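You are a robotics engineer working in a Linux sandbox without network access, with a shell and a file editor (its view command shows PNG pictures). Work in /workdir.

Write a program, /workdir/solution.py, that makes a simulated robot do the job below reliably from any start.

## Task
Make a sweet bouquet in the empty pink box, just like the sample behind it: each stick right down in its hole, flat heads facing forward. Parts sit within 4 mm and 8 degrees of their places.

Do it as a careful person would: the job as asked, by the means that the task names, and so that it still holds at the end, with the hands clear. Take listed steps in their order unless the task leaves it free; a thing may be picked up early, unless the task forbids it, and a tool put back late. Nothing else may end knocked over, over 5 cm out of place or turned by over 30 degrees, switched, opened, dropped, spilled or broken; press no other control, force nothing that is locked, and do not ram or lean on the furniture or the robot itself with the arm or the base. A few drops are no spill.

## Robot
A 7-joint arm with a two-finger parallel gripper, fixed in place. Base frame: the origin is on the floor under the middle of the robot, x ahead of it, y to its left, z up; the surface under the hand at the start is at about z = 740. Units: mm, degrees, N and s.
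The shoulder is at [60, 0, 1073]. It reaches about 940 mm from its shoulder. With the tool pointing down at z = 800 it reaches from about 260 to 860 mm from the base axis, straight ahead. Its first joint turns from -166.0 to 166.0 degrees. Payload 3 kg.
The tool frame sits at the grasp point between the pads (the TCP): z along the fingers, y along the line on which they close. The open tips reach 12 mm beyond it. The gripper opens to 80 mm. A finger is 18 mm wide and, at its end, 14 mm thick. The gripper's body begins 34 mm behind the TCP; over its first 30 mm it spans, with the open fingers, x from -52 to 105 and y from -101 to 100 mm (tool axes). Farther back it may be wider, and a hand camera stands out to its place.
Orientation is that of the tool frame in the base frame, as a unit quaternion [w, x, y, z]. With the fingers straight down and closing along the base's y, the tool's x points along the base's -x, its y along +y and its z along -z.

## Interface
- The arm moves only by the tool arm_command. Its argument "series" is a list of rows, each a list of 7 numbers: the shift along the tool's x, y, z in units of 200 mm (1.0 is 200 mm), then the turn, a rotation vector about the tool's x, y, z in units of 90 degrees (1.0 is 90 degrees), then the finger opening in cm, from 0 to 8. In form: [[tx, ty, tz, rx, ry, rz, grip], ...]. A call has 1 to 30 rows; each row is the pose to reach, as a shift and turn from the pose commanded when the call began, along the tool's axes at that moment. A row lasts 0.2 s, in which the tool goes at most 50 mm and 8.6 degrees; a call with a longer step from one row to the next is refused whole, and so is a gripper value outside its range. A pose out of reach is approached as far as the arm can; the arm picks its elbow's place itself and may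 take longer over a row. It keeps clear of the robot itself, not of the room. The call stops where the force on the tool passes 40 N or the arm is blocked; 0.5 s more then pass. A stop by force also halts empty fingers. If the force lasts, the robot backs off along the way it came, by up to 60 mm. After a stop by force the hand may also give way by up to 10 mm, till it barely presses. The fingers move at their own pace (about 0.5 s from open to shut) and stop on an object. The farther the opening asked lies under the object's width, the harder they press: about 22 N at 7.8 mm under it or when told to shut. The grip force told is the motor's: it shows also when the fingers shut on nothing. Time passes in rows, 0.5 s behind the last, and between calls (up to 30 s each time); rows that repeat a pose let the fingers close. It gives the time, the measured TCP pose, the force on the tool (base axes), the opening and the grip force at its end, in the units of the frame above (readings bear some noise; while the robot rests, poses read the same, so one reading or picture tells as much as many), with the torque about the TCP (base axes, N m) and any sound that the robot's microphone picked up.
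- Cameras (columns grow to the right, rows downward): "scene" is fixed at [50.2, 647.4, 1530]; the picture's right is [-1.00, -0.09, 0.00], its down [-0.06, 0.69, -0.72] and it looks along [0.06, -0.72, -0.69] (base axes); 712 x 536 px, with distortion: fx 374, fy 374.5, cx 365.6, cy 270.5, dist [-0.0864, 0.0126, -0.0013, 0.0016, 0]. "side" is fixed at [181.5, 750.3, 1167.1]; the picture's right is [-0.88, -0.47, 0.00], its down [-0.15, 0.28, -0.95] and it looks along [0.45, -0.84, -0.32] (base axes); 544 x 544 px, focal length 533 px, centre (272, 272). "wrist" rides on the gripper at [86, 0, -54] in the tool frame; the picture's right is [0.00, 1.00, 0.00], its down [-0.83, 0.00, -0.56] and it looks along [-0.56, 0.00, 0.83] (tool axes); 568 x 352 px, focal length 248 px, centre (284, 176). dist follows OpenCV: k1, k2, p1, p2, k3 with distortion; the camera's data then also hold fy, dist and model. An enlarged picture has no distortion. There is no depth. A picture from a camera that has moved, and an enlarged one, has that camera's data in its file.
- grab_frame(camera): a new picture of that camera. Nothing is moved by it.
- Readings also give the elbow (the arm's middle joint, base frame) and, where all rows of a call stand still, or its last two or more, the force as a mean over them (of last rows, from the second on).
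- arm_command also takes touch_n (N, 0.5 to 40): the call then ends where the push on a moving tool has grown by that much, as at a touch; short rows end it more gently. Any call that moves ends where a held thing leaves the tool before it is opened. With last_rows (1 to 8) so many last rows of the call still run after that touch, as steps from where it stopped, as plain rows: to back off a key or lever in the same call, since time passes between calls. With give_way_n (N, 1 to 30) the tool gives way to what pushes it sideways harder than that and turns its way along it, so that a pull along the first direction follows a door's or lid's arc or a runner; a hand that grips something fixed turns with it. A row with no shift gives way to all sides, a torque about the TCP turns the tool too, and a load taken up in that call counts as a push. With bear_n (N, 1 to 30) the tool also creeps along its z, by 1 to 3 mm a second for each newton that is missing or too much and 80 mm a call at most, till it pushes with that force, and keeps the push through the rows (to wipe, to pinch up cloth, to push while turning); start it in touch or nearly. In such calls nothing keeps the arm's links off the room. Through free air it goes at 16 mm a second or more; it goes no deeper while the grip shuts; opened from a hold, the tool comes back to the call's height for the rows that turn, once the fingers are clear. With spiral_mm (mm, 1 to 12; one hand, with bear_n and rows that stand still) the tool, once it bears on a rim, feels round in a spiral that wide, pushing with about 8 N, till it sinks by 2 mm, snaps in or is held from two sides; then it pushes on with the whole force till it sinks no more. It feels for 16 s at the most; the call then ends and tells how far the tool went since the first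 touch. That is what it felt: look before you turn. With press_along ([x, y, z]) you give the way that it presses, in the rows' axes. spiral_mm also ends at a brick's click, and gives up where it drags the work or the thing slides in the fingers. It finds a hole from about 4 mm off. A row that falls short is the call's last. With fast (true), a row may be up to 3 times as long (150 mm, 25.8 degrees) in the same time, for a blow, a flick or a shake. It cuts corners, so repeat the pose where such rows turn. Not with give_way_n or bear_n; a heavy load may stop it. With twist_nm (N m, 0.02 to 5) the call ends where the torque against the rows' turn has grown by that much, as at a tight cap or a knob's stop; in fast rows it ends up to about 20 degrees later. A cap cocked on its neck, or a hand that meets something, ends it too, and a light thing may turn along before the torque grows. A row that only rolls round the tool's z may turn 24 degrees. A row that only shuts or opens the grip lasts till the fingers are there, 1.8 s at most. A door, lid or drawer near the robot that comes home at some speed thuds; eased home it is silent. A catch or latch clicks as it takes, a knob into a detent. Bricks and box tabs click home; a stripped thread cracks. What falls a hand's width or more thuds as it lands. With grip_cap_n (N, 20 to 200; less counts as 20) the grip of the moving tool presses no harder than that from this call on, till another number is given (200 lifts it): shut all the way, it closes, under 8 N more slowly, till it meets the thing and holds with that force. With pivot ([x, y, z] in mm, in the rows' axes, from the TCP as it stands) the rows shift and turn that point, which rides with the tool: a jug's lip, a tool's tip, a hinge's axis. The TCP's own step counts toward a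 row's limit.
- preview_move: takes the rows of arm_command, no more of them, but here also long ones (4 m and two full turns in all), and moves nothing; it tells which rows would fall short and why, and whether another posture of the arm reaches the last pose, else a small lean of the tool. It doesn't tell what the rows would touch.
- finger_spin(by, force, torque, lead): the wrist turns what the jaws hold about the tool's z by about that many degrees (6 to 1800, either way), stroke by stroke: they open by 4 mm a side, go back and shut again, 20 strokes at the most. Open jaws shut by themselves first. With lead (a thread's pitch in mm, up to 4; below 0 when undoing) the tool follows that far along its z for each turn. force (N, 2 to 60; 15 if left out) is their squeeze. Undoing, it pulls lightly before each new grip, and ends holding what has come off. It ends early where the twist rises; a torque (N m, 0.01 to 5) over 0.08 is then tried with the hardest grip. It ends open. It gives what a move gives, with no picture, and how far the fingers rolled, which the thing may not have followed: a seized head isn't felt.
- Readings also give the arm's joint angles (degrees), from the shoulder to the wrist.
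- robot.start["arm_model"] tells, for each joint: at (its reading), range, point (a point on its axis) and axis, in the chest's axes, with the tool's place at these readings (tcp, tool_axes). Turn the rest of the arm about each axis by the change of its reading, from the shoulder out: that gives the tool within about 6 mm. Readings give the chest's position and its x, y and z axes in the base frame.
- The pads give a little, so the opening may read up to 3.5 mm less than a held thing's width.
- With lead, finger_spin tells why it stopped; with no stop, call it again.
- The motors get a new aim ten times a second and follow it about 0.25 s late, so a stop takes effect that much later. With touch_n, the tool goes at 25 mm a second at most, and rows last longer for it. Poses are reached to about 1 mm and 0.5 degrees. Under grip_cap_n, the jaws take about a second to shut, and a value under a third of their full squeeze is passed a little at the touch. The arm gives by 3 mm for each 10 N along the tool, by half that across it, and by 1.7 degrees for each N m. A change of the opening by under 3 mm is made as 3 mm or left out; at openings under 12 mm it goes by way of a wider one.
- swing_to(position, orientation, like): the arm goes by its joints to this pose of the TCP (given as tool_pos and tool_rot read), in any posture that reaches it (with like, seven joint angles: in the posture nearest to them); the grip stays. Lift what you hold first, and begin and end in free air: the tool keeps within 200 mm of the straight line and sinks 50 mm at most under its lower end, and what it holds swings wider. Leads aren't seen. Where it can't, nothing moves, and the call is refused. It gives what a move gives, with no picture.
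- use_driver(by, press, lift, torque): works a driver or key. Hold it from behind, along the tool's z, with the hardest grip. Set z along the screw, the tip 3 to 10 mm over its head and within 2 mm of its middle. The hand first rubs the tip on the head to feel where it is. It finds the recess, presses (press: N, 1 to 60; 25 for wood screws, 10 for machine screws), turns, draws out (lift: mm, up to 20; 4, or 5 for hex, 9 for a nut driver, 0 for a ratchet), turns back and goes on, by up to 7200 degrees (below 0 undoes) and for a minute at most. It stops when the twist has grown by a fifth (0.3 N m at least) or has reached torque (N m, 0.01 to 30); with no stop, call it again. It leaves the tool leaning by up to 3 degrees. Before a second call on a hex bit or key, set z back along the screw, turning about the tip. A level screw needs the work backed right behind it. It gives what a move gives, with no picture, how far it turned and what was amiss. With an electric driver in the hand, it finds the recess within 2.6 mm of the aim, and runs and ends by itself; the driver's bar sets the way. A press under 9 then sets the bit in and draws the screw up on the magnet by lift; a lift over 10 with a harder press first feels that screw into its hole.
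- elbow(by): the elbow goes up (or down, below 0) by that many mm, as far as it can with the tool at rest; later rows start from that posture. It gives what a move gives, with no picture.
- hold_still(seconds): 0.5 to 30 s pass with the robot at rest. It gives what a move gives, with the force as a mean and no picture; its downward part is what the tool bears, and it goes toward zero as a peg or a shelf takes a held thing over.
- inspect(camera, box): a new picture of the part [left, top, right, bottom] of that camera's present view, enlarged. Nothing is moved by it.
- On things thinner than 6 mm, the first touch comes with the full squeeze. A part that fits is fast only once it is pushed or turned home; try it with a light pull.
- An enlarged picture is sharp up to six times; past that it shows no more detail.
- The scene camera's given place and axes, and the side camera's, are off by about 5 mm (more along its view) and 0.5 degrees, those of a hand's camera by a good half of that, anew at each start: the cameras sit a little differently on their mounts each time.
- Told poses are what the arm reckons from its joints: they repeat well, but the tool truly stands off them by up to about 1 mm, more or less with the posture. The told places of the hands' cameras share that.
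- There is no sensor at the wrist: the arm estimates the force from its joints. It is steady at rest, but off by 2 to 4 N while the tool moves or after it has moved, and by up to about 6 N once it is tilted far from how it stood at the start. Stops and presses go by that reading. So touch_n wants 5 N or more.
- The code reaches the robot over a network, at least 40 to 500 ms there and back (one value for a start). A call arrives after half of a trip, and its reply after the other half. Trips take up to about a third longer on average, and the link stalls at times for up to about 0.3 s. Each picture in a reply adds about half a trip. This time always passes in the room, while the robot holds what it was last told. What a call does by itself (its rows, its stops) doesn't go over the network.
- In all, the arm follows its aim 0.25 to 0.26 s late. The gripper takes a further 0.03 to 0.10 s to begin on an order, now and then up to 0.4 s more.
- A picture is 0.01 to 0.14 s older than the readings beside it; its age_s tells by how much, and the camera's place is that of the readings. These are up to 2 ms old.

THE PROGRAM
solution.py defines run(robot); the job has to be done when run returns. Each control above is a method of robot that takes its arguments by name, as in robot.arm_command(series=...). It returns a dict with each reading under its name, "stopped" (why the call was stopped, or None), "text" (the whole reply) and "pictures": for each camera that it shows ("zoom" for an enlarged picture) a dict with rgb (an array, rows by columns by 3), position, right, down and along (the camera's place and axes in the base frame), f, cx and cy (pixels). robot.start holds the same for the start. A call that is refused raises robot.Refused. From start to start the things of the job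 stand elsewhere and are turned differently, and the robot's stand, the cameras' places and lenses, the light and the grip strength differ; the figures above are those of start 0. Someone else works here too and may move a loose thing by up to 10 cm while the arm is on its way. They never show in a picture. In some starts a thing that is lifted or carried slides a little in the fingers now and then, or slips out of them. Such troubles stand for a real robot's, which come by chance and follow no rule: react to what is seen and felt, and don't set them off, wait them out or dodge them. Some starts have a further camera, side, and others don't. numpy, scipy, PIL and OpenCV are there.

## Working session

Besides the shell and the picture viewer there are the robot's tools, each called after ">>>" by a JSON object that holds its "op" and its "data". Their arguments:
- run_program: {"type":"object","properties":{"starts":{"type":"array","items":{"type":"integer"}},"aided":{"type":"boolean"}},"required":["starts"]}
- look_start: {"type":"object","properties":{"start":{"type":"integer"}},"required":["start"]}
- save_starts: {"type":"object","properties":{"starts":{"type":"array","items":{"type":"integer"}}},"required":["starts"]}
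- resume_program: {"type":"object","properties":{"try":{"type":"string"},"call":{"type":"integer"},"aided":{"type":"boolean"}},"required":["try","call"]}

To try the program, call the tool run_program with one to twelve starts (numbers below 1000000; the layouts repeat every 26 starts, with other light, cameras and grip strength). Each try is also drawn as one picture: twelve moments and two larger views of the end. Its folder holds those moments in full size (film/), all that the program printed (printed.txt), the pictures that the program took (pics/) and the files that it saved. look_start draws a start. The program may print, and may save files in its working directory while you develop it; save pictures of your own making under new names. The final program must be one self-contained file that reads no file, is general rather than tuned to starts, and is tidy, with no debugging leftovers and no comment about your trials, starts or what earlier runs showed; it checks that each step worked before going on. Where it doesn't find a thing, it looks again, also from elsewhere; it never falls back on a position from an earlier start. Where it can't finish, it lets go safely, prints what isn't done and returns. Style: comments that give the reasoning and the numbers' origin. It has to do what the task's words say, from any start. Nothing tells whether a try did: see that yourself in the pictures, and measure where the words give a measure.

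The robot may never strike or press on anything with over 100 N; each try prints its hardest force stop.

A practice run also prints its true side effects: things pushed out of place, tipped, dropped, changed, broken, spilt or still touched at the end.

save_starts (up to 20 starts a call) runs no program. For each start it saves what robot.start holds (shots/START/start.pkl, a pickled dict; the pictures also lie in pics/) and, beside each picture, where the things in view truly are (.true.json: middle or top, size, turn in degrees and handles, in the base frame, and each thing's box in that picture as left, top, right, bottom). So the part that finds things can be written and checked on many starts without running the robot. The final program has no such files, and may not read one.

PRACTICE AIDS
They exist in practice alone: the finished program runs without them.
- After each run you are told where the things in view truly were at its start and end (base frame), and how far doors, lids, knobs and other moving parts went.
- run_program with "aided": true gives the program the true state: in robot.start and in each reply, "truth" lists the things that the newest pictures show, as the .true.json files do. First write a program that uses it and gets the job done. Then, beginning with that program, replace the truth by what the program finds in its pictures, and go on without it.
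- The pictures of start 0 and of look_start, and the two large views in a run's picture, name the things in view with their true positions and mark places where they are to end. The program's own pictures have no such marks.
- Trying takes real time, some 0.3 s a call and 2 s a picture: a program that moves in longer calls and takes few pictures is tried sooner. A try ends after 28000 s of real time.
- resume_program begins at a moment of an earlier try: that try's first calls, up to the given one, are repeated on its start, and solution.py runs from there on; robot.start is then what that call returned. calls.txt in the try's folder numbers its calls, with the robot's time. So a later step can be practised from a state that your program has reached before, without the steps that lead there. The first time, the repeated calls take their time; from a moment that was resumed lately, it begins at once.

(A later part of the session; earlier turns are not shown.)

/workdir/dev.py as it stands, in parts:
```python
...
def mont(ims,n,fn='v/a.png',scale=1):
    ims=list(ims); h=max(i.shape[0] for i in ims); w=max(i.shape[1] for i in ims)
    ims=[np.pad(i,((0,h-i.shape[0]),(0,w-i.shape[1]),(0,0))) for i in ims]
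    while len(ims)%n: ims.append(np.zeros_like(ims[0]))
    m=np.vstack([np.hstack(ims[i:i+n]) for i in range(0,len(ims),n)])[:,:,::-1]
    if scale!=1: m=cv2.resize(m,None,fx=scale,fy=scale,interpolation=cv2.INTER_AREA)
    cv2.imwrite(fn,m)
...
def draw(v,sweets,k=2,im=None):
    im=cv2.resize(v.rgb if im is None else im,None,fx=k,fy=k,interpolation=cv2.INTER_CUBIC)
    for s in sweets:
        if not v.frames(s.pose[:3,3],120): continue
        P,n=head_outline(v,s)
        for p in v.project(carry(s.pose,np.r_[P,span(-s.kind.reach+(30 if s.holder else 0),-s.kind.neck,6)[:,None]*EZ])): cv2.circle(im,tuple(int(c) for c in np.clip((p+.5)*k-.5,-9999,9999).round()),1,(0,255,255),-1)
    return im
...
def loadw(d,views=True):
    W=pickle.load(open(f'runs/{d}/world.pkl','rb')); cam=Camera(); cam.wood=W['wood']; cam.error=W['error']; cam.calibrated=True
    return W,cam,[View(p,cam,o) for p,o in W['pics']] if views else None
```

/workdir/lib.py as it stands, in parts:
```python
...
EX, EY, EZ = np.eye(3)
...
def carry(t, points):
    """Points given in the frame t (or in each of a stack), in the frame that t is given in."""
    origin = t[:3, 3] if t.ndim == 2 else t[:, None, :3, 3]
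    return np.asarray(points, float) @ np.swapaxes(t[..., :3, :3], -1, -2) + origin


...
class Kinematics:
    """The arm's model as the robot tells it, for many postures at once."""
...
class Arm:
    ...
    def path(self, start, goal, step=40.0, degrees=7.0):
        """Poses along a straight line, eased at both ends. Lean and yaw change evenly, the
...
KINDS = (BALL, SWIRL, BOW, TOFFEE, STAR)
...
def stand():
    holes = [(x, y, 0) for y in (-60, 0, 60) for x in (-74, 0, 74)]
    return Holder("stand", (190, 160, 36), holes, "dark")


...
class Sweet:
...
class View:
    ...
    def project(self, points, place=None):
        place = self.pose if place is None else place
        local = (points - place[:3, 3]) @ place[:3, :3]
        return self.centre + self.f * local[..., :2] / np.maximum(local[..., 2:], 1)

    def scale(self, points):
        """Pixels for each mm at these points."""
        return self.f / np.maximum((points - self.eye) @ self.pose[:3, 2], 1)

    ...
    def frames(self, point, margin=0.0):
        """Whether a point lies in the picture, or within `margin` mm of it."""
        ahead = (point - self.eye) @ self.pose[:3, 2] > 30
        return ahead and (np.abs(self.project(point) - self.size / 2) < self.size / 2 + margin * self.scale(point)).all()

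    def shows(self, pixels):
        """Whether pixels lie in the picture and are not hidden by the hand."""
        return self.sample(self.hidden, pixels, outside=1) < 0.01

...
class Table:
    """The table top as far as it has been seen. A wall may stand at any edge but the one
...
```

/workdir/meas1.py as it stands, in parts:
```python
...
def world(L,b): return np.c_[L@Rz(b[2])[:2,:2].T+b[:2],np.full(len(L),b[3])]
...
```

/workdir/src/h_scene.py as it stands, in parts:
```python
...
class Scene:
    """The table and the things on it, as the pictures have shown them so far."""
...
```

>>> {"op": "run_program", "data": {"starts": [0,1,2,3,6,7]}}

```text
start 0: the program ran to its end; ended at 126 s after 55 calls; force stops 0; side effects: none; picture: runs/010_start0/film.png
truly, at the start (base frame, mm): bouquet box middle [535.0, -48.0, 762.0], turned -53.0 degrees; ball lollipop middle [520.0, 284.0, 785.0], turned -87.0 degrees; ball lollipop middle [528.0, 136.0, 785.0], turned -87.0 degrees; swirl lollipop middle [581.0, 286.0, 806.0], turned -87.0 degrees; bow pick middle [586.0, 213.0, 774.0], turned -87.0 degrees; swirl lollipop middle [590.0, 139.0, 806.0], turned -87.0 degrees; toffee pick middle [642.0, 289.0, 831.0], turned -87.0 degrees; star pick middle [646.0, 215.0, 828.0], turned -87.0 degrees; toffee pick middle [649.0, 143.0, 831.0], turned -87.0 degrees; ball lollipop middle [530.0, -269.0, 785.0], turned -95.0 degrees; ball lollipop middle [523.0, -343.0, 785.0], turned -95.0 degrees; ball lollipop middle [517.0, -416.0, 785.0], turned -95.0 degrees; swirl lollipop middle [643.0, -189.0, 746.0], turned 62.0 degrees; swirl lollipop middle [694.0, -169.0, 746.0], turned -169.0 degrees; star pick middle [652.0, -281.0, 828.0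], turned -95.0 degrees; toffee pick middle [639.0, -427.0, 831.0], turned -95.0 degrees
truly, at the end (base frame, mm): bouquet box middle [535.0, -48.0, 762.0], turned -53.0 degrees; ball lollipop middle [520.0, 284.0, 785.0], turned -87.0 degrees; ball lollipop middle [528.0, 136.0, 785.0], turned -87.0 degrees; swirl lollipop middle [581.0, 286.0, 806.0], turned -87.0 degrees; bow pick middle [586.0, 213.0, 774.0], turned -87.0 degrees; swirl lollipop middle [590.0, 139.0, 806.0], turned -87.0 degrees; toffee pick middle [642.0, 289.0, 831.0], turned -87.0 degrees; star pick middle [646.0, 215.0, 828.0], turned -87.0 degrees; toffee pick middle [649.0, 143.0, 831.0], turned -87.0 degrees; ball lollipop middle [530.0, -269.0, 785.0], turned -95.0 degrees; ball lollipop middle [523.0, -343.0, 785.0], turned -95.0 degrees; ball lollipop middle [517.0, -416.0, 785.0], turned -95.0 degrees; swirl lollipop middle [643.0, -189.0, 746.0], turned 62.0 degrees; swirl lollipop middle [694.0, -169.0, 746.0], turned -169.0 degrees; star pick middle [652.0, -281.0, 828.0], turned -95.0 degrees; toffee pick middle [639.0, -427.0, 831.0], turned -95.0 degrees
t 142 pics 26 stands 2 sweets 16 pattern 15 []

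start 1: the program ran to its end; ended at 134 s after 58 calls; force stops 0; side effects: none; picture: runs/010_start1/film.png
truly, at the start (base frame, mm): bouquet box middle [563.0, 59.0, 762.0], turned -139.0 degrees; ball lollipop middle [521.0, 411.0, 785.0], turned -87.0 degrees; ball lollipop middle [529.0, 262.0, 785.0], turned -87.0 degrees; swirl lollipop middle [582.0, 413.0, 806.0], turned -87.0 degrees; bow pick middle [587.0, 340.0, 774.0], turned -87.0 degrees; swirl lollipop middle [589.0, 189.0, 746.0], turned -74.0 degrees; toffee pick middle [644.0, 415.0, 831.0], turned -87.0 degrees; star pick middle [647.0, 341.0, 828.0], turned -87.0 degrees; toffee pick middle [655.0, 267.0, 831.0], turned -87.0 degrees; ball lollipop middle [542.0, -108.0, 785.0], turned -90.0 degrees; ball lollipop middle [500.0, -184.0, 753.0], turned 2.0 degrees; ball lollipop middle [402.0, -288.0, 753.0], turned -16.0 degrees; swirl lollipop middle [606.0, -108.0, 806.0], turned -90.0 degrees; swirl lollipop middle [606.0, -256.0, 806.0], turned -90.0 degrees; star pick middle [665.0, -110.0, 828.0], turned -90.0 degrees; toffee pick middle [665.0, -256.0, 831.0], turned -90.0 degrees
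truly, at the end (base frame, mm): bouquet box middle [563.0, 59.0, 762.0], turned -139.0 degrees; ball lollipop middle [521.0, 411.0, 785.0], turned -87.0 degrees; ball lollipop middle [529.0, 262.0, 785.0], turned -87.0 degrees; swirl lollipop middle [582.0, 413.0, 806.0], turned -87.0 degrees; bow pick middle [587.0, 340.0, 774.0], turned -87.0 degrees; swirl lollipop middle [589.0, 189.0, 746.0], turned -74.0 degrees; toffee pick middle [644.0, 415.0, 831.0], turned -87.0 degrees; star pick middle [647.0, 341.0, 828.0], turned -87.0 degrees; toffee pick middle [655.0, 267.0, 831.0], turned -87.0 degrees; ball lollipop middle [542.0, -108.0, 785.0], turned -90.0 degrees; ball lollipop middle [500.0, -184.0, 753.0], turned 2.0 degrees; ball lollipop middle [402.0, -288.0, 753.0], turned -16.0 degrees; swirl lollipop middle [606.0, -108.0, 806.0], turned -90.0 degrees; swirl lollipop middle [606.0, -256.0, 806.0], turned -90.0 degrees; star pick middle [665.0, -110.0, 828.0], turned -90.0 degrees; toffee pick middle [665.0, -256.0, 831.0], turned -90.0 degrees
t 164 pics 28 stands 2 sweets 16 pattern 15 []

start 2: the program ran to its end; ended at 190 s after 72 calls; force stops 0; side effects: none; picture: runs/010_start2/film.png
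truly, at the start (base frame, mm): bouquet box middle [646.0, 58.0, 762.0], turned 79.0 degrees; ball lollipop middle [523.0, 403.0, 785.0], turned -84.0 degrees; ball lollipop middle [541.0, 256.0, 785.0], turned -84.0 degrees; swirl lollipop middle [667.0, 488.0, 746.0], turned 72.0 degrees; bow pick middle [594.0, 337.0, 774.0], turned -83.0 degrees; swirl lollipop middle [602.0, 263.0, 806.0], turned -84.0 degrees; toffee pick middle [552.0, 322.0, 810.0], turned 117.0 degrees; star pick middle [654.0, 342.0, 828.0], turned -84.0 degrees; toffee pick middle [690.0, 245.0, 747.0], turned 121.0 degrees; ball lollipop middle [542.0, -108.0, 785.0], turned -90.0 degrees; ball lollipop middle [542.0, -182.0, 785.0], turned -90.0 degrees; ball lollipop middle [417.0, -237.0, 749.0], turned -10.0 degrees; swirl lollipop middle [606.0, -108.0, 806.0], turned -90.0 degrees; swirl lollipop middle [606.0, -256.0, 806.0], turned -90.0 degrees; star pick middle [665.0, -109.0, 828.0], turned -90.0 degrees; toffee pick middle [709.0, -354.0, 747.0], turned 127.0 degrees
truly, at the end (base frame, mm): bouquet box middle [646.0, 58.0, 762.0], turned 79.0 degrees; ball lollipop middle [523.0, 403.0, 785.0], turned -84.0 degrees; ball lollipop middle [541.0, 256.0, 785.0], turned -84.0 degrees; swirl lollipop middle [667.0, 488.0, 746.0], turned 72.0 degrees; bow pick middle [594.0, 337.0, 774.0], turned -83.0 degrees; swirl lollipop middle [602.0, 263.0, 806.0], turned -84.0 degrees; toffee pick middle [552.0, 322.0, 810.0], turned 117.0 degrees; star pick middle [654.0, 342.0, 828.0], turned -84.0 degrees; toffee pick middle [690.0, 245.0, 747.0], turned 121.0 degrees; ball lollipop middle [542.0, -108.0, 785.0], turned -90.0 degrees; ball lollipop middle [542.0, -182.0, 785.0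], turned -90.0 degrees; ball lollipop middle [417.0, -237.0, 749.0], turned -10.0 degrees; swirl lollipop middle [606.0, -108.0, 806.0], turned -90.0 degrees; swirl lollipop middle [606.0, -256.0, 806.0], turned -90.0 degrees; star pick middle [665.0, -109.0, 828.0], turned -90.0 degrees; toffee pick middle [709.0, -354.0, 747.0], turned 127.0 degrees
t 239 pics 31 stands 2 sweets 16 pattern 15 []

start 3: the program ran to its end; ended at 145 s after 58 calls; force stops 0; side effects: none; picture: runs/010_start3/film.png
truly, at the start (base frame, mm): bouquet box middle [478.0, 373.0, 762.0], turned -135.0 degrees; ball lollipop middle [202.0, 672.0, 785.0], turned -52.0 degrees; ball lollipop middle [291.0, 554.0, 785.0], turned -52.0 degrees; swirl lollipop middle [250.0, 708.0, 806.0], turned -52.0 degrees; bow pick middle [296.0, 650.0, 774.0], turned -52.0 degrees; swirl lollipop middle [342.0, 592.0, 806.0], turned -52.0 degrees; toffee pick middle [299.0, 745.0, 831.0], turned -52.0 degrees; star pick middle [345.0, 686.0, 828.0], turned -52.0 degrees; toffee pick middle [388.0, 628.0, 831.0], turned -52.0 degrees; ball lollipop middle [552.0, 268.0, 785.0], turned -42.0 degrees; ball lollipop middle [608.0, 219.0, 785.0], turned -42.0 degrees; ball lollipop middle [535.0, 90.0, 753.0], turned 32.0 degrees; swirl lollipop middle [786.0, 389.0, 746.0], turned -176.0 degrees; swirl lollipop middle [776.0, 224.0, 782.0], turned -130.0 degrees; star pick middle [635.0, 359.0, 828.0], turned -42.0 degrees; toffee pick middle [813.0, 274.0, 747.0], turned -4.0 degrees
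truly, at the end (base frame, mm): bouquet box middle [478.0, 373.0, 762.0], turned -135.0 degrees; ball lollipop middle [202.0, 672.0, 785.0], turned -52.0 degrees; ball lollipop middle [291.0, 554.0, 785.0], turned -52.0 degrees; swirl lollipop middle [250.0, 708.0, 806.0], turned -52.0 degrees; bow pick middle [296.0, 650.0, 774.0], turned -52.0 degrees; swirl lollipop middle [342.0, 592.0, 806.0], turned -52.0 degrees; toffee pick middle [299.0, 745.0, 831.0], turned -52.0 degrees; star pick middle [345.0, 686.0, 828.0], turned -52.0 degrees; toffee pick middle [388.0, 628.0, 831.0], turned -52.0 degrees; ball lollipop middle [552.0, 268.0, 785.0], turned -42.0 degrees; ball lollipop middle [608.0, 219.0, 785.0], turned -42.0 degrees; ball lollipop middle [535.0, 90.0, 753.0], turned 32.0 degrees; swirl lollipop middle [786.0, 389.0, 746.0], turned -176.0 degrees; swirl lollipop middle [776.0, 224.0, 782.0], turned -130.0 degrees; star pick middle [635.0, 359.0, 828.0], turned -42.0 degrees; toffee pick middle [813.0, 274.0, 747.0], turned -4.0 degrees
t 158 pics 27 stands 2 sweets 16 pattern 15 []

start 6: the program ran to its end; ended at 146 s after 65 calls; force stops 0; side effects: none; picture: runs/010_start6/film.png
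truly, at the start (base frame, mm): bouquet box middle [484.0, 383.0, 762.0], turned 54.0 degrees; ball lollipop middle [235.0, 641.0, 785.0], turned -45.0 degrees; ball lollipop middle [342.0, 538.0, 785.0], turned -45.0 degrees; swirl lollipop middle [279.0, 684.0, 806.0], turned -45.0 degrees; bow pick middle [332.0, 633.0, 774.0], turned -50.0 degrees; swirl lollipop middle [347.0, 620.0, 806.0], turned 123.0 degrees; toffee pick middle [323.0, 727.0, 831.0], turned -45.0 degrees; star pick middle [375.0, 676.0, 828.0], turned -44.0 degrees; toffee pick middle [427.0, 624.0, 831.0], turned -45.0 degrees; ball lollipop middle [571.0, 243.0, 785.0], turned -49.0 degrees; ball lollipop middle [620.0, 187.0, 785.0], turned -49.0 degrees; ball lollipop middle [763.0, 64.0, 753.0], turned -143.0 degrees; swirl lollipop middle [619.0, 284.0, 806.0], turned -49.0 degrees; swirl lollipop middle [760.0, 291.0, 746.0], turned -137.0 degrees; star pick middle [665.0, 322.0, 828.0], turned -49.0 degrees; toffee pick middle [761.0, 211.0, 831.0], turned -49.0 degrees
truly, at the end (base frame, mm): bouquet box middle [484.0, 383.0, 762.0], turned 54.0 degrees; ball lollipop middle [235.0, 641.0, 785.0], turned -45.0 degrees; ball lollipop middle [342.0, 538.0, 785.0], turned -45.0 degrees; swirl lollipop middle [279.0, 684.0, 806.0], turned -45.0 degrees; bow pick middle [332.0, 633.0, 774.0], turned -50.0 degrees; swirl lollipop middle [347.0, 620.0, 806.0], turned 123.0 degrees; toffee pick middle [323.0, 727.0, 831.0], turned -45.0 degrees; star pick middle [375.0, 676.0, 828.0], turned -44.0 degrees; toffee pick middle [427.0, 624.0, 831.0], turned -45.0 degrees; ball lollipop middle [571.0, 243.0, 785.0], turned -49.0 degrees; ball lollipop middle [620.0, 187.0, 785.0],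 turned -49.0 degrees; swirl lollipop middle [619.0, 284.0, 806.0], turned -49.0 degrees; swirl lollipop middle [760.0, 291.0, 746.0], turned -137.0 degrees; star pick middle [665.0, 322.0, 828.0], turned -49.0 degrees; toffee pick middle [761.0, 211.0, 831.0], turned -49.0 degrees; purple ball lollipop middle [288.0, 589.0, 785.0], turned -45.0 degrees
t 152 pics 29 stands 2 sweets 16 pattern 15 []

start 7: the program ran to its end; ended at 206 s after 100 calls; force stops 0; side effects: none; picture: runs/010_start7/film.png
truly, at the start (base frame, mm): bouquet box middle [433.0, 447.0, 762.0], turned -35.0 degrees; ball lollipop middle [155.0, 665.0, 785.0], turned -43.0 degrees; ball lollipop middle [265.0, 565.0, 785.0], turned -43.0 degrees; swirl lollipop middle [198.0, 710.0, 806.0], turned -43.0 degrees; bow pick middle [252.0, 661.0, 774.0], turned -43.0 degrees; swirl lollipop middle [307.0, 611.0, 806.0], turned -43.0 degrees; toffee pick middle [133.0, 764.0, 747.0], turned 137.0 degrees; star pick middle [294.0, 704.0, 828.0], turned -43.0 degrees; toffee pick middle [380.0, 651.0, 747.0], turned 157.0 degrees; ball lollipop middle [531.0, 307.0, 785.0], turned -45.0 degrees; ball lollipop middle [686.0, 147.0, 753.0], turned -149.0 degrees; ball lollipop middle [600.0, 179.0, 749.0], turned -154.0 degrees; swirl lollipop middle [686.0, 355.0, 800.0], turned -96.0 degrees; swirl lollipop middle [680.0, 247.0, 806.0], turned -45.0 degrees; star pick middle [619.0, 393.0, 828.0], turned -45.0 degrees; toffee pick middle [722.0, 289.0, 831.0], turned -45.0 degrees
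truly, at the end (base frame, mm): bouquet box middle [433.0, 447.0, 762.0], turned -35.0 degrees; ball lollipop middle [155.0, 665.0, 785.0], turned -43.0 degrees; ball lollipop middle [265.0, 565.0, 785.0], turned -43.0 degrees; swirl lollipop middle [198.0, 710.0, 806.0], turned -43.0 degrees; bow pick middle [252.0, 661.0, 774.0], turned -43.0 degrees; swirl lollipop middle [307.0, 611.0, 806.0], turned -43.0 degrees; toffee pick middle [133.0, 764.0, 747.0], turned 137.0 degrees; star pick middle [294.0, 704.0, 828.0], turned -43.0 degrees; toffee pick middle [380.0, 651.0, 747.0], turned 157.0 degrees; ball lollipop middle [531.0, 307.0, 785.0], turned -45.0 degrees; ball lollipop middle [686.0, 147.0, 753.0], turned -149.0 degrees; ball lollipop middle [600.0, 179.0, 749.0], turned -154.0 degrees; swirl lollipop middle [686.0, 355.0, 800.0], turned -96.0 degrees; swirl lollipop middle [680.0, 247.0, 806.0], turned -45.0 degrees; star pick middle [619.0, 393.0, 828.0], turned -45.0 degrees; toffee pick middle [722.0, 289.0, 831.0], turned -45.0 degrees
t 217 pics 48 stands 2 sweets 16 pattern 15 []
```

```bash
cd /workdir && ls runs/010_start7 runs/010_start7/film && head -c 600 runs/010_start7/calls.txt; ls shots/7 shots/7/pics; cat tab.py; head -c 900 shots/7/pics/000_scene.true.json
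```

```text
runs/010_start7:
calls.txt
film
film.png
pics
printed.txt
solution.py
world.pkl

runs/010_start7/film:
00_0s.png
01_13s.png
02_25s.png
03_36s.png
04_49s.png
05_63s.png
06_110s.png
07_133s.png
08_152s.png
09_169s.png
10_192s.png
11_206s.png
1 2.2 s arm_command
2 3.6 s arm_command
3 3.7 s grab_frame
4 6.4 s arm_command
5 6.5 s grab_frame
6 9.2 s arm_command
7 9.2 s grab_frame
8 12.6 s arm_command
9 12.7 s grab_frame
10 14.9 s arm_command
11 15.0 s grab_frame
12 17.9 s arm_command
13 18.0 s grab_frame
14 20.1 s arm_command
15 20.2 s grab_frame
16 22.4 s arm_command
17 22.4 s grab_frame
18 24.6 s arm_command
19 24.7 s grab_frame
20 27.6 s arm_command
21 27.7 s grab_frame
22 30.6 s arm_command
23 30.7 s grab_frame
24 32.9 s arm_command
25 33.0 s grab_frame
26 35.9 s arm_command
27 36.0 s grab_frame
28 38.1 s arm_command
29 38.2 s grashots/7:
pics
start.pkl

shots/7/pics:
000_scene.json
000_scene.png
000_scene.true.json
000_side.json
000_side.png
000_side.true.json
000_wrist.json
000_wrist.png
000_wrist.true.json
import json,glob,pickle,sys
for s in range(0,28):
    d=pickle.load(open(f'shots/{s}/start.pkl','rb'))
    th={}
    for f in glob.glob(f'shots/{s}/pics/*.true.json'):
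        for t in json.load(open(f))['things']:
            th[(t['name'],tuple(t['centre']))]=t
    print('==',s,list(d['pictures']),d['tool_pos'],d['chest position'],'scene',d['pictures']['scene']['position'], d['pictures']['scene']['f'], d['pictures']['wrist']['f'],d['pictures']['wrist']['rgb'].shape, len(th))
    for k,t in sorted(th.items()):
        if t['tilt']>10 or 'box' in t['name'] or not any(w in t['name'] for w in ('lolli','pick')):
            print('    ',t['name'],t['centre'],t['size'],t['yaw'],t['tilt'],t['foot_top_z'],{a:b for a,b in t.items() if a not in ('name','centre','size','yaw','tilt','foot_top_z','box')})
{"time_s": 0.0, "things": [{"name": "bouquet box", "centre": [433.0, 447.0, 762.0], "size": [210.0, 132.0, 45.0], "yaw": -35.0, "tilt": 0, "foot_top_z": [740.0, 785.0], "box": [335, 210, 440, 332]}, {"name": "ball lollipop", "centre": [155.0, 665.0, 785.0], "size": [27.0, 27.0, 78.0], "yaw": -43.0, "tilt": 1, "foot_top_z": [746.0, 824.0], "box": [289, 419, 304, 435]}, {"name": "ball lollipop", "centre": [265.0, 565.0, 785.0], "size": [27.0, 27.0, 78.0], "yaw": -43.0, "tilt": 1, "foot_top_z": [746.0, 824.0], "box": [333, 358, 347, 373]}, {"name": "swirl lollipop", "centre": [198.0, 710.0, 806.0], "size": [40.0, 12.0, 120.0], "yaw": -43.0, "tilt": 1, "foot_top_z": [746.0, 866.0], "box": [258, 401, 277, 426]}, {"name": "bow pick", "centre": [252.0, 661.0, 774.0], "size": [45.0, 16.0, 56.0], "yaw": -43.0, "tilt": 0, "foot_top_z": [746.0, 802.0], "box": [284, 364, 304, 387]}, {"name": "swirl 
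```

View /workdir/runs/010_start7/film.png

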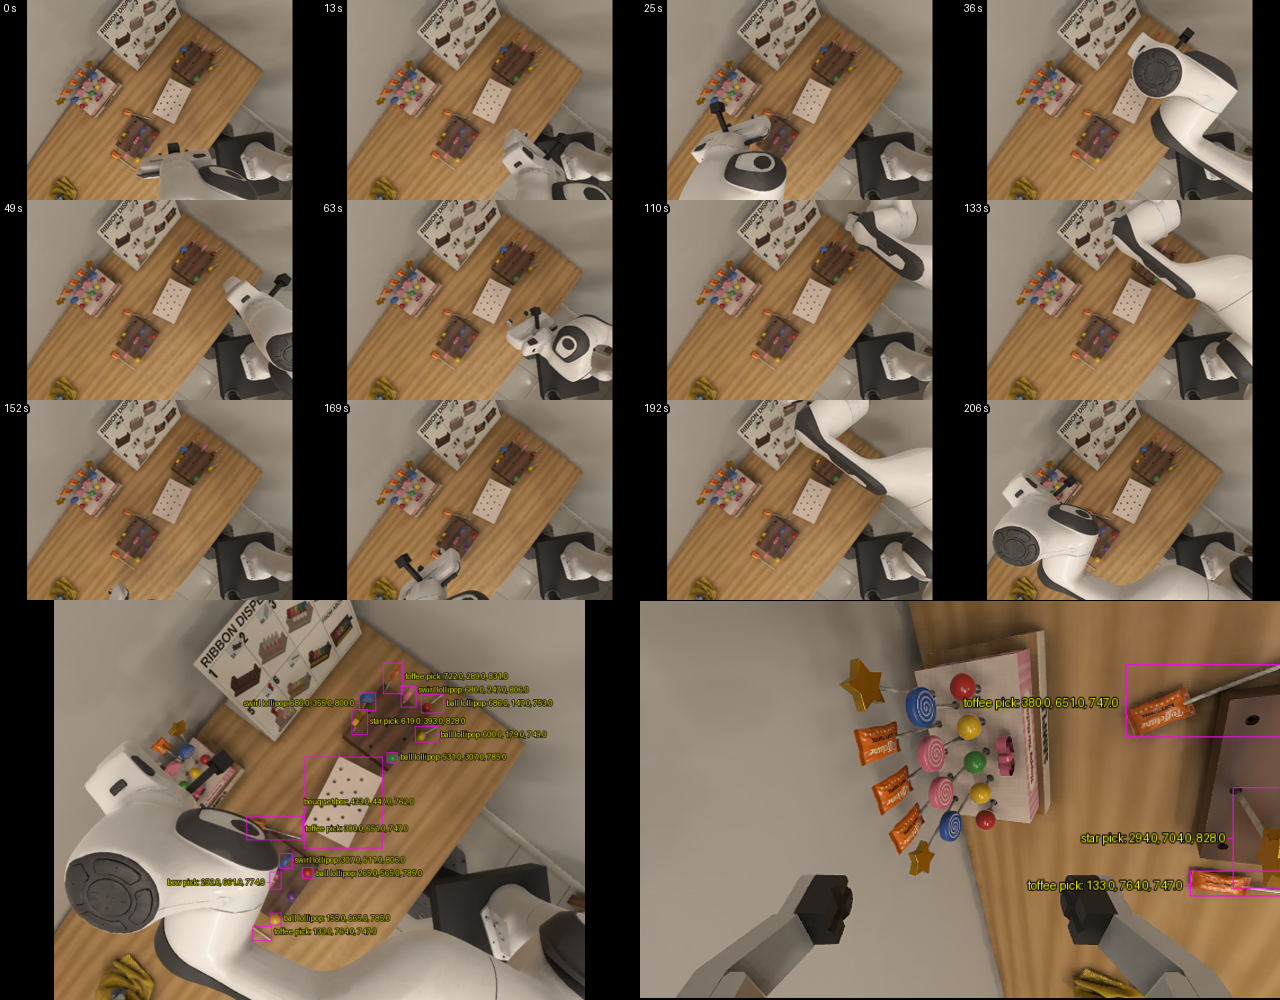

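```bash
cd /workdir && cat >> dev.py <<'E'

import json
def truth(s):
    th={}
    for f in glob.glob(f'/workdir/shots/{s}/pics/*.true.json'):
        for t in json.load(open(f))['things']: th[(t['name'],tuple(t['centre']))]=t
    return list(th.values())
def centre(s): return carry(s.pose,(s.kind.half[2]-s.kind.reach)/2*EZ)
def scene_of(d):
    W=pickle.load(open(f'/workdir/runs/{d}/world.pkl','rb')); sc=Scene(Kinematics(W['start']))
    t=Table.__new__(Table); t.z=W['z']; t.edges=W['edges']; t.walls=[e for e in t.edges if e[1]>0]; t.pillars=W['pillars']
    t.axes=np.c_[t.edges[1][0],t.edges[3][0],EZ]
    t.to_pillar=t.STEP*(ndimage.distance_transform_edt(1-t.pillars)-ndimage.distance_transform_edt(t.pillars)); sc.table=t
    H=[]
    for n,p in W['holders']:
        h={'box':sc.box,'sample':sc.sample}.get(n) or stand(); h.pose=p; H.append(h)
        if n=='stand': sc.stands.append(h)
    K={k.name:k for k in KINDS}
    for k,c,p,h,hole,q in W['sweets']:
        s=Sweet(K[k],c,p,None if h is None else H[h],hole); s.quality=q
        (sc.pattern if s.holder is sc.sample else sc.sweets).append(s)
    return sc,W
def check(d):
    sc,W=scene_of(d); T=truth(int(d.split('start')[1])%26); out=[]
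    for s in sc.sweets:
        t=min([t for t in T if t['name'].startswith(s.kind.name)],key=lambda t:np.linalg.norm(t['centre']-centre(s)),default=None)
        e=np.linalg.norm(t['centre']-centre(s)) if t else 999
        if s.colour!='purple' and (e>2 or not s.holder): out.append(f"{s}{'' if s.holder else '*'} {e:.1f} q{s.quality:.2f}")
    print(d,'z',round(W['z'],1),'; '.join(out))
E
python3 - <<'E'
import sys; sys.path.insert(0,'/workdir')
from dev import *
for s in (0,1,2,3,6,7): check(f'010_start{s}')
E
```

```text
010_start0 z 740.3 pink swirl* 0.4 q0.83; blue swirl* 0.8 q0.69
010_start1 z 740.3 red ball* 2.0 q0.72; blue swirl* 1.3 q0.56; yellow ball* 1.6 q0.52
010_start2 z 740.4 pink swirl 2.4 q0.70; pink swirl* 1.4 q0.77; orange toffee* 1.7 q0.67; orange toffee* 1.4 q0.67; yellow ball* 1.7 q0.53; orange toffee* 1.1 q0.44
010_start3 z 740.7 pink swirl* 1.5 q0.83; blue swirl* 1.2 q0.77; yellow ball* 1.8 q0.51; orange toffee* 1.6 q0.41
010_start6 z 740.0 orange toffee 2.1 q0.58; yellow ball* 1.7 q0.80; pink swirl* 0.9 q0.78; blue swirl* 1.3 q0.47
010_start7 z 739.9 orange toffee* 1.6 q0.69; red ball* 0.9 q0.68; orange toffee* 1.7 q0.66; blue swirl* 0.4 q0.66; yellow ball* 0.4 q0.65
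```

>>> {"op": "run_program", "data": {"starts": [11,12,13,14,18,24]}}

```text
start 11: the program ran to its end; ended at 146 s after 64 calls; force stops 0; side effects: none; picture: runs/011_start11/film.png
truly, at the start (base frame, mm): bouquet box middle [550.0, 359.0, 762.0], turned 63.0 degrees; ball lollipop middle [244.0, 581.0, 785.0], turned -44.0 degrees; ball lollipop middle [351.0, 478.0, 785.0], turned -44.0 degrees; swirl lollipop middle [288.0, 625.0, 806.0], turned -44.0 degrees; bow pick middle [341.0, 574.0, 774.0], turned -44.0 degrees; swirl lollipop middle [394.0, 523.0, 806.0], turned -44.0 degrees; toffee pick middle [331.0, 668.0, 831.0], turned -44.0 degrees; star pick middle [384.0, 616.0, 828.0], turned -44.0 degrees; toffee pick middle [491.0, 557.0, 747.0], turned -174.0 degrees; ball lollipop middle [637.0, 201.0, 785.0], turned -45.0 degrees; ball lollipop middle [689.0, 149.0, 785.0], turned -45.0 degrees; ball lollipop middle [662.0, 35.0, 753.0], turned -55.0 degrees; swirl lollipop middle [637.0, 308.0, 746.0], turned 149.0 degrees; swirl lollipop middle [895.0, 162.0, 753.0], turned -46.0 degrees; star pick middle [725.0, 287.0, 828.0], turned -45.0 degrees; toffee pick middle [881.0, 176.0, 747.0], turned -175.0 degrees
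truly, at the end (base frame, mm): bouquet box middle [550.0, 359.0, 762.0], turned 63.0 degrees; ball lollipop middle [244.0, 581.0, 785.0], turned -44.0 degrees; ball lollipop middle [351.0, 478.0, 785.0], turned -44.0 degrees; swirl lollipop middle [288.0, 625.0, 806.0], turned -44.0 degrees; bow pick middle [341.0, 574.0, 774.0], turned -44.0 degrees; swirl lollipop middle [394.0, 523.0, 806.0], turned -44.0 degrees; toffee pick middle [331.0, 668.0, 831.0], turned -44.0 degrees; star pick middle [384.0, 616.0, 828.0], turned -44.0 degrees; toffee pick middle [491.0, 557.0, 747.0], turned -174.0 degrees; ball lollipop middle [637.0, 201.0, 785.0], turned -45.0 degrees; ball lollipop middle [689.0, 149.0, 785.0], turned -45.0 degrees; ball lollipop middle [662.0, 35.0, 753.0], turned -55.0 degrees; swirl lollipop middle [637.0, 308.0, 746.0], turned 149.0 degrees; swirl lollipop middle [895.0, 162.0, 753.0], turned -46.0 degrees; star pick middle [725.0, 287.0, 828.0], turned -45.0 degrees; toffee pick middle [881.0, 176.0, 747.0], turned -175.0 degrees
t 146 pics 30 stands 2 sweets 16 pattern 15 []

start 12: the program ran to its end; ended at 167 s after 57 calls; force stops 0; side effects: none; picture: runs/011_start12/film.png
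truly, at the start (base frame, mm): bouquet box middle [663.0, -102.0, 762.0], turned -86.0 degrees; ball lollipop middle [548.0, 205.0, 785.0], turned -93.0 degrees; ball lollipop middle [540.0, 57.0, 785.0], turned -93.0 degrees; swirl lollipop middle [608.0, 201.0, 806.0], turned -93.0 degrees; bow pick middle [605.0, 128.0, 774.0], turned -93.0 degrees; swirl lollipop middle [602.0, 54.0, 806.0], turned -93.0 degrees; toffee pick middle [874.0, 318.0, 747.0], turned -88.0 degrees; star pick middle [665.0, 123.0, 828.0], turned -93.0 degrees; toffee pick middle [661.0, 50.0, 831.0], turned -93.0 degrees; ball lollipop middle [542.0, -308.0, 785.0], turned -90.0 degrees; ball lollipop middle [542.0, -382.0, 785.0], turned -90.0 degrees; ball lollipop middle [501.0, -483.0, 753.0], turned -14.0 degrees; swirl lollipop middle [606.0, -308.0, 806.0], turned -90.0 degrees; swirl lollipop middle [606.0, -456.0, 806.0], turned -90.0 degrees; star pick middle [666.0, -309.0, 828.0], turned -90.0 degrees; toffee pick middle [698.0, -466.0, 747.0], turned 159.0 degrees
truly, at the end (base frame, mm): bouquet box middle [663.0, -102.0, 762.0], turned -86.0 degrees; ball lollipop middle [548.0, 205.0, 785.0], turned -93.0 degrees; ball lollipop middle [540.0, 57.0, 785.0], turned -93.0 degrees; swirl lollipop middle [608.0, 201.0, 806.0], turned -93.0 degrees; bow pick middle [605.0, 128.0, 774.0], turned -93.0 degrees; swirl lollipop middle [602.0, 54.0, 806.0], turned -93.0 degrees; toffee pick middle [874.0, 318.0, 747.0], turned -88.0 degrees; star pick middle [665.0, 123.0, 828.0], turned -93.0 degrees; toffee pick middle [661.0, 50.0, 831.0], turned -93.0 degrees; ball lollipop middle [542.0, -308.0, 785.0], turned -90.0 degrees; ball lollipop middle [542.0, -382.0, 785.0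], turned -90.0 degrees; ball lollipop middle [501.0, -483.0, 753.0], turned -14.0 degrees; swirl lollipop middle [606.0, -308.0, 806.0], turned -90.0 degrees; swirl lollipop middle [606.0, -456.0, 806.0], turned -90.0 degrees; star pick middle [666.0, -309.0, 828.0], turned -90.0 degrees; toffee pick middle [698.0, -466.0, 747.0], turned 159.0 degrees
t 159 pics 27 stands 2 sweets 16 pattern 15 []

start 13: the program ran to its end; ended at 302 s after 149 calls; force stops 0; side effects: none; picture: runs/011_start13/film.png
truly, at the start (base frame, mm): bouquet box middle [633.0, -122.0, 762.0], turned -113.0 degrees; ball lollipop middle [542.0, 216.0, 785.0], turned -90.0 degrees; ball lollipop middle [544.0, 68.0, 785.0], turned -90.0 degrees; swirl lollipop middle [580.0, 330.0, 746.0], turned -61.0 degrees; bow pick middle [605.0, 142.0, 774.0], turned -90.0 degrees; swirl lollipop middle [606.0, 68.0, 806.0], turned -90.0 degrees; toffee pick middle [665.0, 215.0, 831.0], turned -90.0 degrees; star pick middle [665.0, 141.0, 828.0], turned -90.0 degrees; toffee pick middle [665.0, 68.0, 831.0], turned -90.0 degrees; ball lollipop middle [542.0, -296.0, 785.0], turned -91.0 degrees; ball lollipop middle [541.0, -370.0, 785.0], turned -91.0 degrees; ball lollipop middle [384.0, -378.0, 753.0], turned -87.0 degrees; swirl lollipop middle [698.0, -339.0, 774.0], turned 31.0 degrees; swirl lollipop middle [651.0, -540.0, 746.0], turned 106.0 degrees; star pick middle [665.0, -298.0, 828.0], turned -91.0 degrees; toffee pick middle [761.0, -364.0, 747.0], turned 6.0 degrees
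truly, at the end (base frame, mm): bouquet box middle [633.0, -122.0, 762.0], turned -113.0 degrees; ball lollipop middle [542.0, 216.0, 785.0], turned -90.0 degrees; ball lollipop middle [544.0, 68.0, 785.0], turned -90.0 degrees; swirl lollipop middle [580.0, 330.0, 746.0], turned -61.0 degrees; bow pick middle [605.0, 142.0, 774.0], turned -90.0 degrees; swirl lollipop middle [606.0, 68.0, 806.0], turned -90.0 degrees; toffee pick middle [665.0, 215.0, 831.0], turned -90.0 degrees; star pick middle [665.0, 141.0, 828.0], turned -90.0 degrees; toffee pick middle [665.0, 68.0, 831.0], turned -90.0 degrees; ball lollipop middle [542.0, -296.0, 785.0], turned -91.0 degrees; ball lollipop middle [541.0, -370.0, 785.0], turned -91.0 degrees; ball lollipop middle [384.0, -378.0, 753.0], turned -87.0 degrees; swirl lollipop middle [698.0, -339.0, 774.0], turned 31.0 degrees; swirl lollipop middle [651.0, -540.0, 746.0], turned 106.0 degrees; star pick middle [665.0, -298.0, 828.0], turned -91.0 degrees; toffee pick middle [761.0, -364.0, 747.0], turned 6.0 degrees
t 297 pics 70 stands 2 sweets 16 pattern 15 []

start 14: the program ran to its end; ended at 144 s after 63 calls; force stops 0; side effects: none; picture: runs/011_start14/film.png
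truly, at the start (base frame, mm): bouquet box middle [606.0, -21.0, 762.0], turned -86.0 degrees; ball lollipop middle [563.0, 340.0, 785.0], turned -95.0 degrees; ball lollipop middle [551.0, 192.0, 785.0], turned -95.0 degrees; swirl lollipop middle [624.0, 333.0, 806.0], turned -95.0 degrees; bow pick middle [619.0, 260.0, 774.0], turned -95.0 degrees; swirl lollipop middle [613.0, 187.0, 806.0], turned -95.0 degrees; toffee pick middle [685.0, 327.0, 831.0], turned -95.0 degrees; star pick middle [679.0, 253.0, 828.0], turned -95.0 degrees; toffee pick middle [707.0, 95.0, 747.0], turned -85.0 degrees; ball lollipop middle [519.0, -207.0, 785.0], turned -85.0 degrees; ball lollipop middle [525.0, -281.0, 785.0], turned -85.0 degrees; ball lollipop middle [531.0, -354.0, 785.0], turned -85.0 degrees; swirl lollipop middle [582.0, -202.0, 806.0], turned -85.0 degrees; swirl lollipop middle [594.0, -349.0, 806.0], turned -85.0 degrees; star pick middle [642.0, -198.0, 828.0], turned -85.0 degrees; toffee pick middle [817.0, -276.0, 747.0], turned 2.0 degrees
truly, at the end (base frame, mm): bouquet box middle [606.0, -21.0, 762.0], turned -86.0 degrees; ball lollipop middle [563.0, 340.0, 785.0], turned -95.0 degrees; ball lollipop middle [551.0, 192.0, 785.0], turned -95.0 degrees; swirl lollipop middle [624.0, 333.0, 806.0], turned -95.0 degrees; bow pick middle [619.0, 260.0, 774.0], turned -95.0 degrees; swirl lollipop middle [613.0, 187.0, 806.0], turned -95.0 degrees; toffee pick middle [685.0, 327.0, 831.0], turned -95.0 degrees; star pick middle [679.0, 253.0, 828.0], turned -95.0 degrees; toffee pick middle [707.0, 95.0, 747.0], turned -85.0 degrees; ball lollipop middle [519.0, -207.0, 785.0], turned -85.0 degrees; ball lollipop middle [525.0, -281.0, 785.0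], turned -85.0 degrees; ball lollipop middle [531.0, -354.0, 785.0], turned -85.0 degrees; swirl lollipop middle [582.0, -202.0, 806.0], turned -85.0 degrees; swirl lollipop middle [594.0, -349.0, 806.0], turned -85.0 degrees; star pick middle [642.0, -198.0, 828.0], turned -85.0 degrees; toffee pick middle [817.0, -276.0, 747.0], turned 2.0 degrees
t 159 pics 27 stands 2 sweets 16 pattern 15 []

start 18: the program ran to its end; ended at 170 s after 68 calls; force stops 0; side effects: none; picture: runs/011_start18/film.png
truly, at the start (base frame, mm): bouquet box middle [626.0, -42.0, 762.0], turned 141.0 degrees; ball lollipop middle [532.0, 304.0, 785.0], turned -80.0 degrees; ball lollipop middle [557.0, 158.0, 785.0], turned -80.0 degrees; swirl lollipop middle [592.0, 314.0, 806.0], turned -80.0 degrees; bow pick middle [606.0, 242.0, 774.0], turned -80.0 degrees; swirl lollipop middle [620.0, 169.0, 806.0], turned -80.0 degrees; toffee pick middle [653.0, 324.0, 831.0], turned -80.0 degrees; star pick middle [665.0, 251.0, 828.0], turned -80.0 degrees; toffee pick middle [678.0, 179.0, 831.0], turned -80.0 degrees; ball lollipop middle [554.0, -205.0, 785.0], turned -91.0 degrees; ball lollipop middle [374.0, -312.0, 758.0], turned 17.0 degrees; ball lollipop middle [507.0, -388.0, 753.0], turned -169.0 degrees; swirl lollipop middle [617.0, -206.0, 806.0], turned -91.0 degrees; swirl lollipop middle [615.0, -354.0, 806.0], turned -91.0 degrees; star pick middle [677.0, -208.0, 828.0], turned -91.0 degrees; toffee pick middle [681.0, -403.0, 783.0], turned -148.0 degrees
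truly, at the end (base frame, mm): bouquet box middle [626.0, -42.0, 762.0], turned 141.0 degrees; ball lollipop middle [532.0, 304.0, 785.0], turned -80.0 degrees; ball lollipop middle [557.0, 158.0, 785.0], turned -80.0 degrees; swirl lollipop middle [592.0, 314.0, 806.0], turned -80.0 degrees; bow pick middle [606.0, 242.0, 774.0], turned -80.0 degrees; swirl lollipop middle [620.0, 169.0, 806.0], turned -80.0 degrees; toffee pick middle [653.0, 324.0, 831.0], turned -80.0 degrees; star pick middle [665.0, 251.0, 828.0], turned -80.0 degrees; toffee pick middle [678.0, 179.0, 831.0], turned -80.0 degrees; ball lollipop middle [554.0, -205.0, 785.0], turned -91.0 degrees; ball lollipop middle [374.0, -312.0, 758.0], turned 17.0 degrees; ball lollipop middle [507.0, -388.0, 753.0], turned -169.0 degrees; swirl lollipop middle [617.0, -206.0, 806.0], turned -91.0 degrees; swirl lollipop middle [615.0, -354.0, 806.0], turned -91.0 degrees; star pick middle [677.0, -208.0, 828.0], turned -91.0 degrees; toffee pick middle [681.0, -403.0, 783.0], turned -148.0 degrees
t 148 pics 32 stands 2 sweets 18 pattern 15 []

start 24: the program ran to its end; ended at 447 s after 174 calls; force stops 0; side effects: none; picture: runs/011_start24/film.png
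truly, at the start (base frame, mm): bouquet box middle [482.0, 453.0, 762.0], turned -166.0 degrees; ball lollipop middle [193.0, 638.0, 785.0], turned -48.0 degrees; ball lollipop middle [293.0, 529.0, 785.0], turned -48.0 degrees; swirl lollipop middle [238.0, 678.0, 806.0], turned -47.0 degrees; bow pick middle [253.0, 775.0, 748.0], turned 55.0 degrees; swirl lollipop middle [339.0, 571.0, 806.0], turned -48.0 degrees; toffee pick middle [297.0, 806.0, 745.0], turned 88.0 degrees; star pick middle [334.0, 665.0, 828.0], turned -47.0 degrees; toffee pick middle [382.0, 611.0, 831.0], turned -48.0 degrees; ball lollipop middle [550.0, 265.0, 785.0], turned -41.0 degrees; ball lollipop middle [612.0, 147.0, 753.0], turned -81.0 degrees; ball lollipop middle [732.0, 126.0, 753.0], turned -91.0 degrees; swirl lollipop middle [590.0, 311.0, 806.0], turned -41.0 degrees; swirl lollipop middle [749.0, 456.0, 746.0], turned -137.0 degrees; star pick middle [632.0, 357.0, 828.0], turned -41.0 degrees; toffee pick middle [752.0, 197.0, 763.0], turned -68.0 degrees
truly, at the end (base frame, mm): bouquet box middle [482.0, 453.0, 762.0], turned -166.0 degrees; ball lollipop middle [193.0, 638.0, 785.0], turned -48.0 degrees; ball lollipop middle [293.0, 529.0, 785.0], turned -48.0 degrees; swirl lollipop middle [238.0, 678.0, 806.0], turned -47.0 degrees; bow pick middle [253.0, 775.0, 748.0], turned 55.0 degrees; swirl lollipop middle [339.0, 571.0, 806.0], turned -48.0 degrees; toffee pick middle [297.0, 806.0, 745.0], turned 88.0 degrees; star pick middle [334.0, 665.0, 828.0], turned -47.0 degrees; toffee pick middle [382.0, 611.0, 831.0], turned -48.0 degrees; ball lollipop middle [550.0, 265.0, 785.0], turned -41.0 degrees; ball lollipop middle [612.0, 147.0, 753.0],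 turned -81.0 degrees; ball lollipop middle [732.0, 126.0, 753.0], turned -91.0 degrees; swirl lollipop middle [590.0, 311.0, 806.0], turned -41.0 degrees; swirl lollipop middle [749.0, 456.0, 746.0], turned -137.0 degrees; star pick middle [632.0, 357.0, 828.0], turned -41.0 degrees; toffee pick middle [752.0, 197.0, 763.0], turned -68.0 degrees
t 762 pics 81 stands 2 sweets 15 pattern 15 ['pink bow']
```

```bash
cd /workdir && python3 - <<'E'
import sys; sys.path.insert(0,'/workdir')
from dev import *
for s in (11,12,13,14,18,24): check(f'011_start{s}')
ims=[]
for s,pts in ((24,[(253,775,748)]),(13,[(698,-339,774)]),(18,[(681,-403,783),(374,-312,758)]),(11,[(895,162,753)]),(14,[(817,-276,747)])):
    sc,W=scene_of(f'011_start{s}'); _,cam,views=loadw(f'011_start{s}')
    for p in pts:
        p=np.array(p,float)
        vs=sorted([v for v in views if v.frames(p,-20) and v.shows(v.project(p[None]))[0]],key=lambda v:-v.scale(p))[:3]
        for v in vs: ims.append(draw(v,sc.sweets,1))
mont(ims,3,scale=0.9)
E
```

```text
011_start11 z 740.1 blue swirl* 0.6 q0.79; orange toffee* 0.9 q0.75; yellow ball* 1.0 q0.71; orange toffee* 1.3 q0.70; pink swirl* 1.6 q0.34
011_start12 z 741.5 red ball 2.7 q0.78; green ball 2.8 q0.76; pink bow 2.1 q0.61; yellow ball* 3.0 q0.71; orange toffee* 1.7 q0.62; orange toffee* 2.2 q0.57
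011_start13 z 739.7 pink swirl* 0.8 q0.92; pink swirl* 0.6 q0.90; orange toffee* 1.0 q0.78; blue swirl* 0.6 q0.66; yellow ball* 1.1 q0.59
011_start14 z 741.5 blue swirl 2.4 q0.60; gold star 2.2 q0.54; gold star 3.0 q0.70; blue swirl 2.8 q0.62; orange toffee 2.2 q0.58; pink bow 2.9 q0.56; pink swirl 2.1 q0.36; orange toffee* 2.4 q0.70; orange toffee* 3.5 q0.63
011_start18 z 741.3 blue swirl 2.0 q0.70; gold star 2.0 q0.54; orange toffee 2.6 q0.69; blue swirl 2.4 q0.69; red ball* 2.5 q0.61; orange toffee* 1.7 q0.58; yellow ball* 2.3 q0.58; yellow ball* 474.2 q0.26; yellow ball* 451.4 q0.31
011_start24 z 740.2 blue swirl 2.9 q0.59; pink swirl 2.2 q0.48; pink swirl* 0.9 q0.93; orange toffee* 1.8 q0.72; red ball* 0.8 q0.59; orange toffee* 2.2 q0.55; yellow ball* 1.0 q0.55
```

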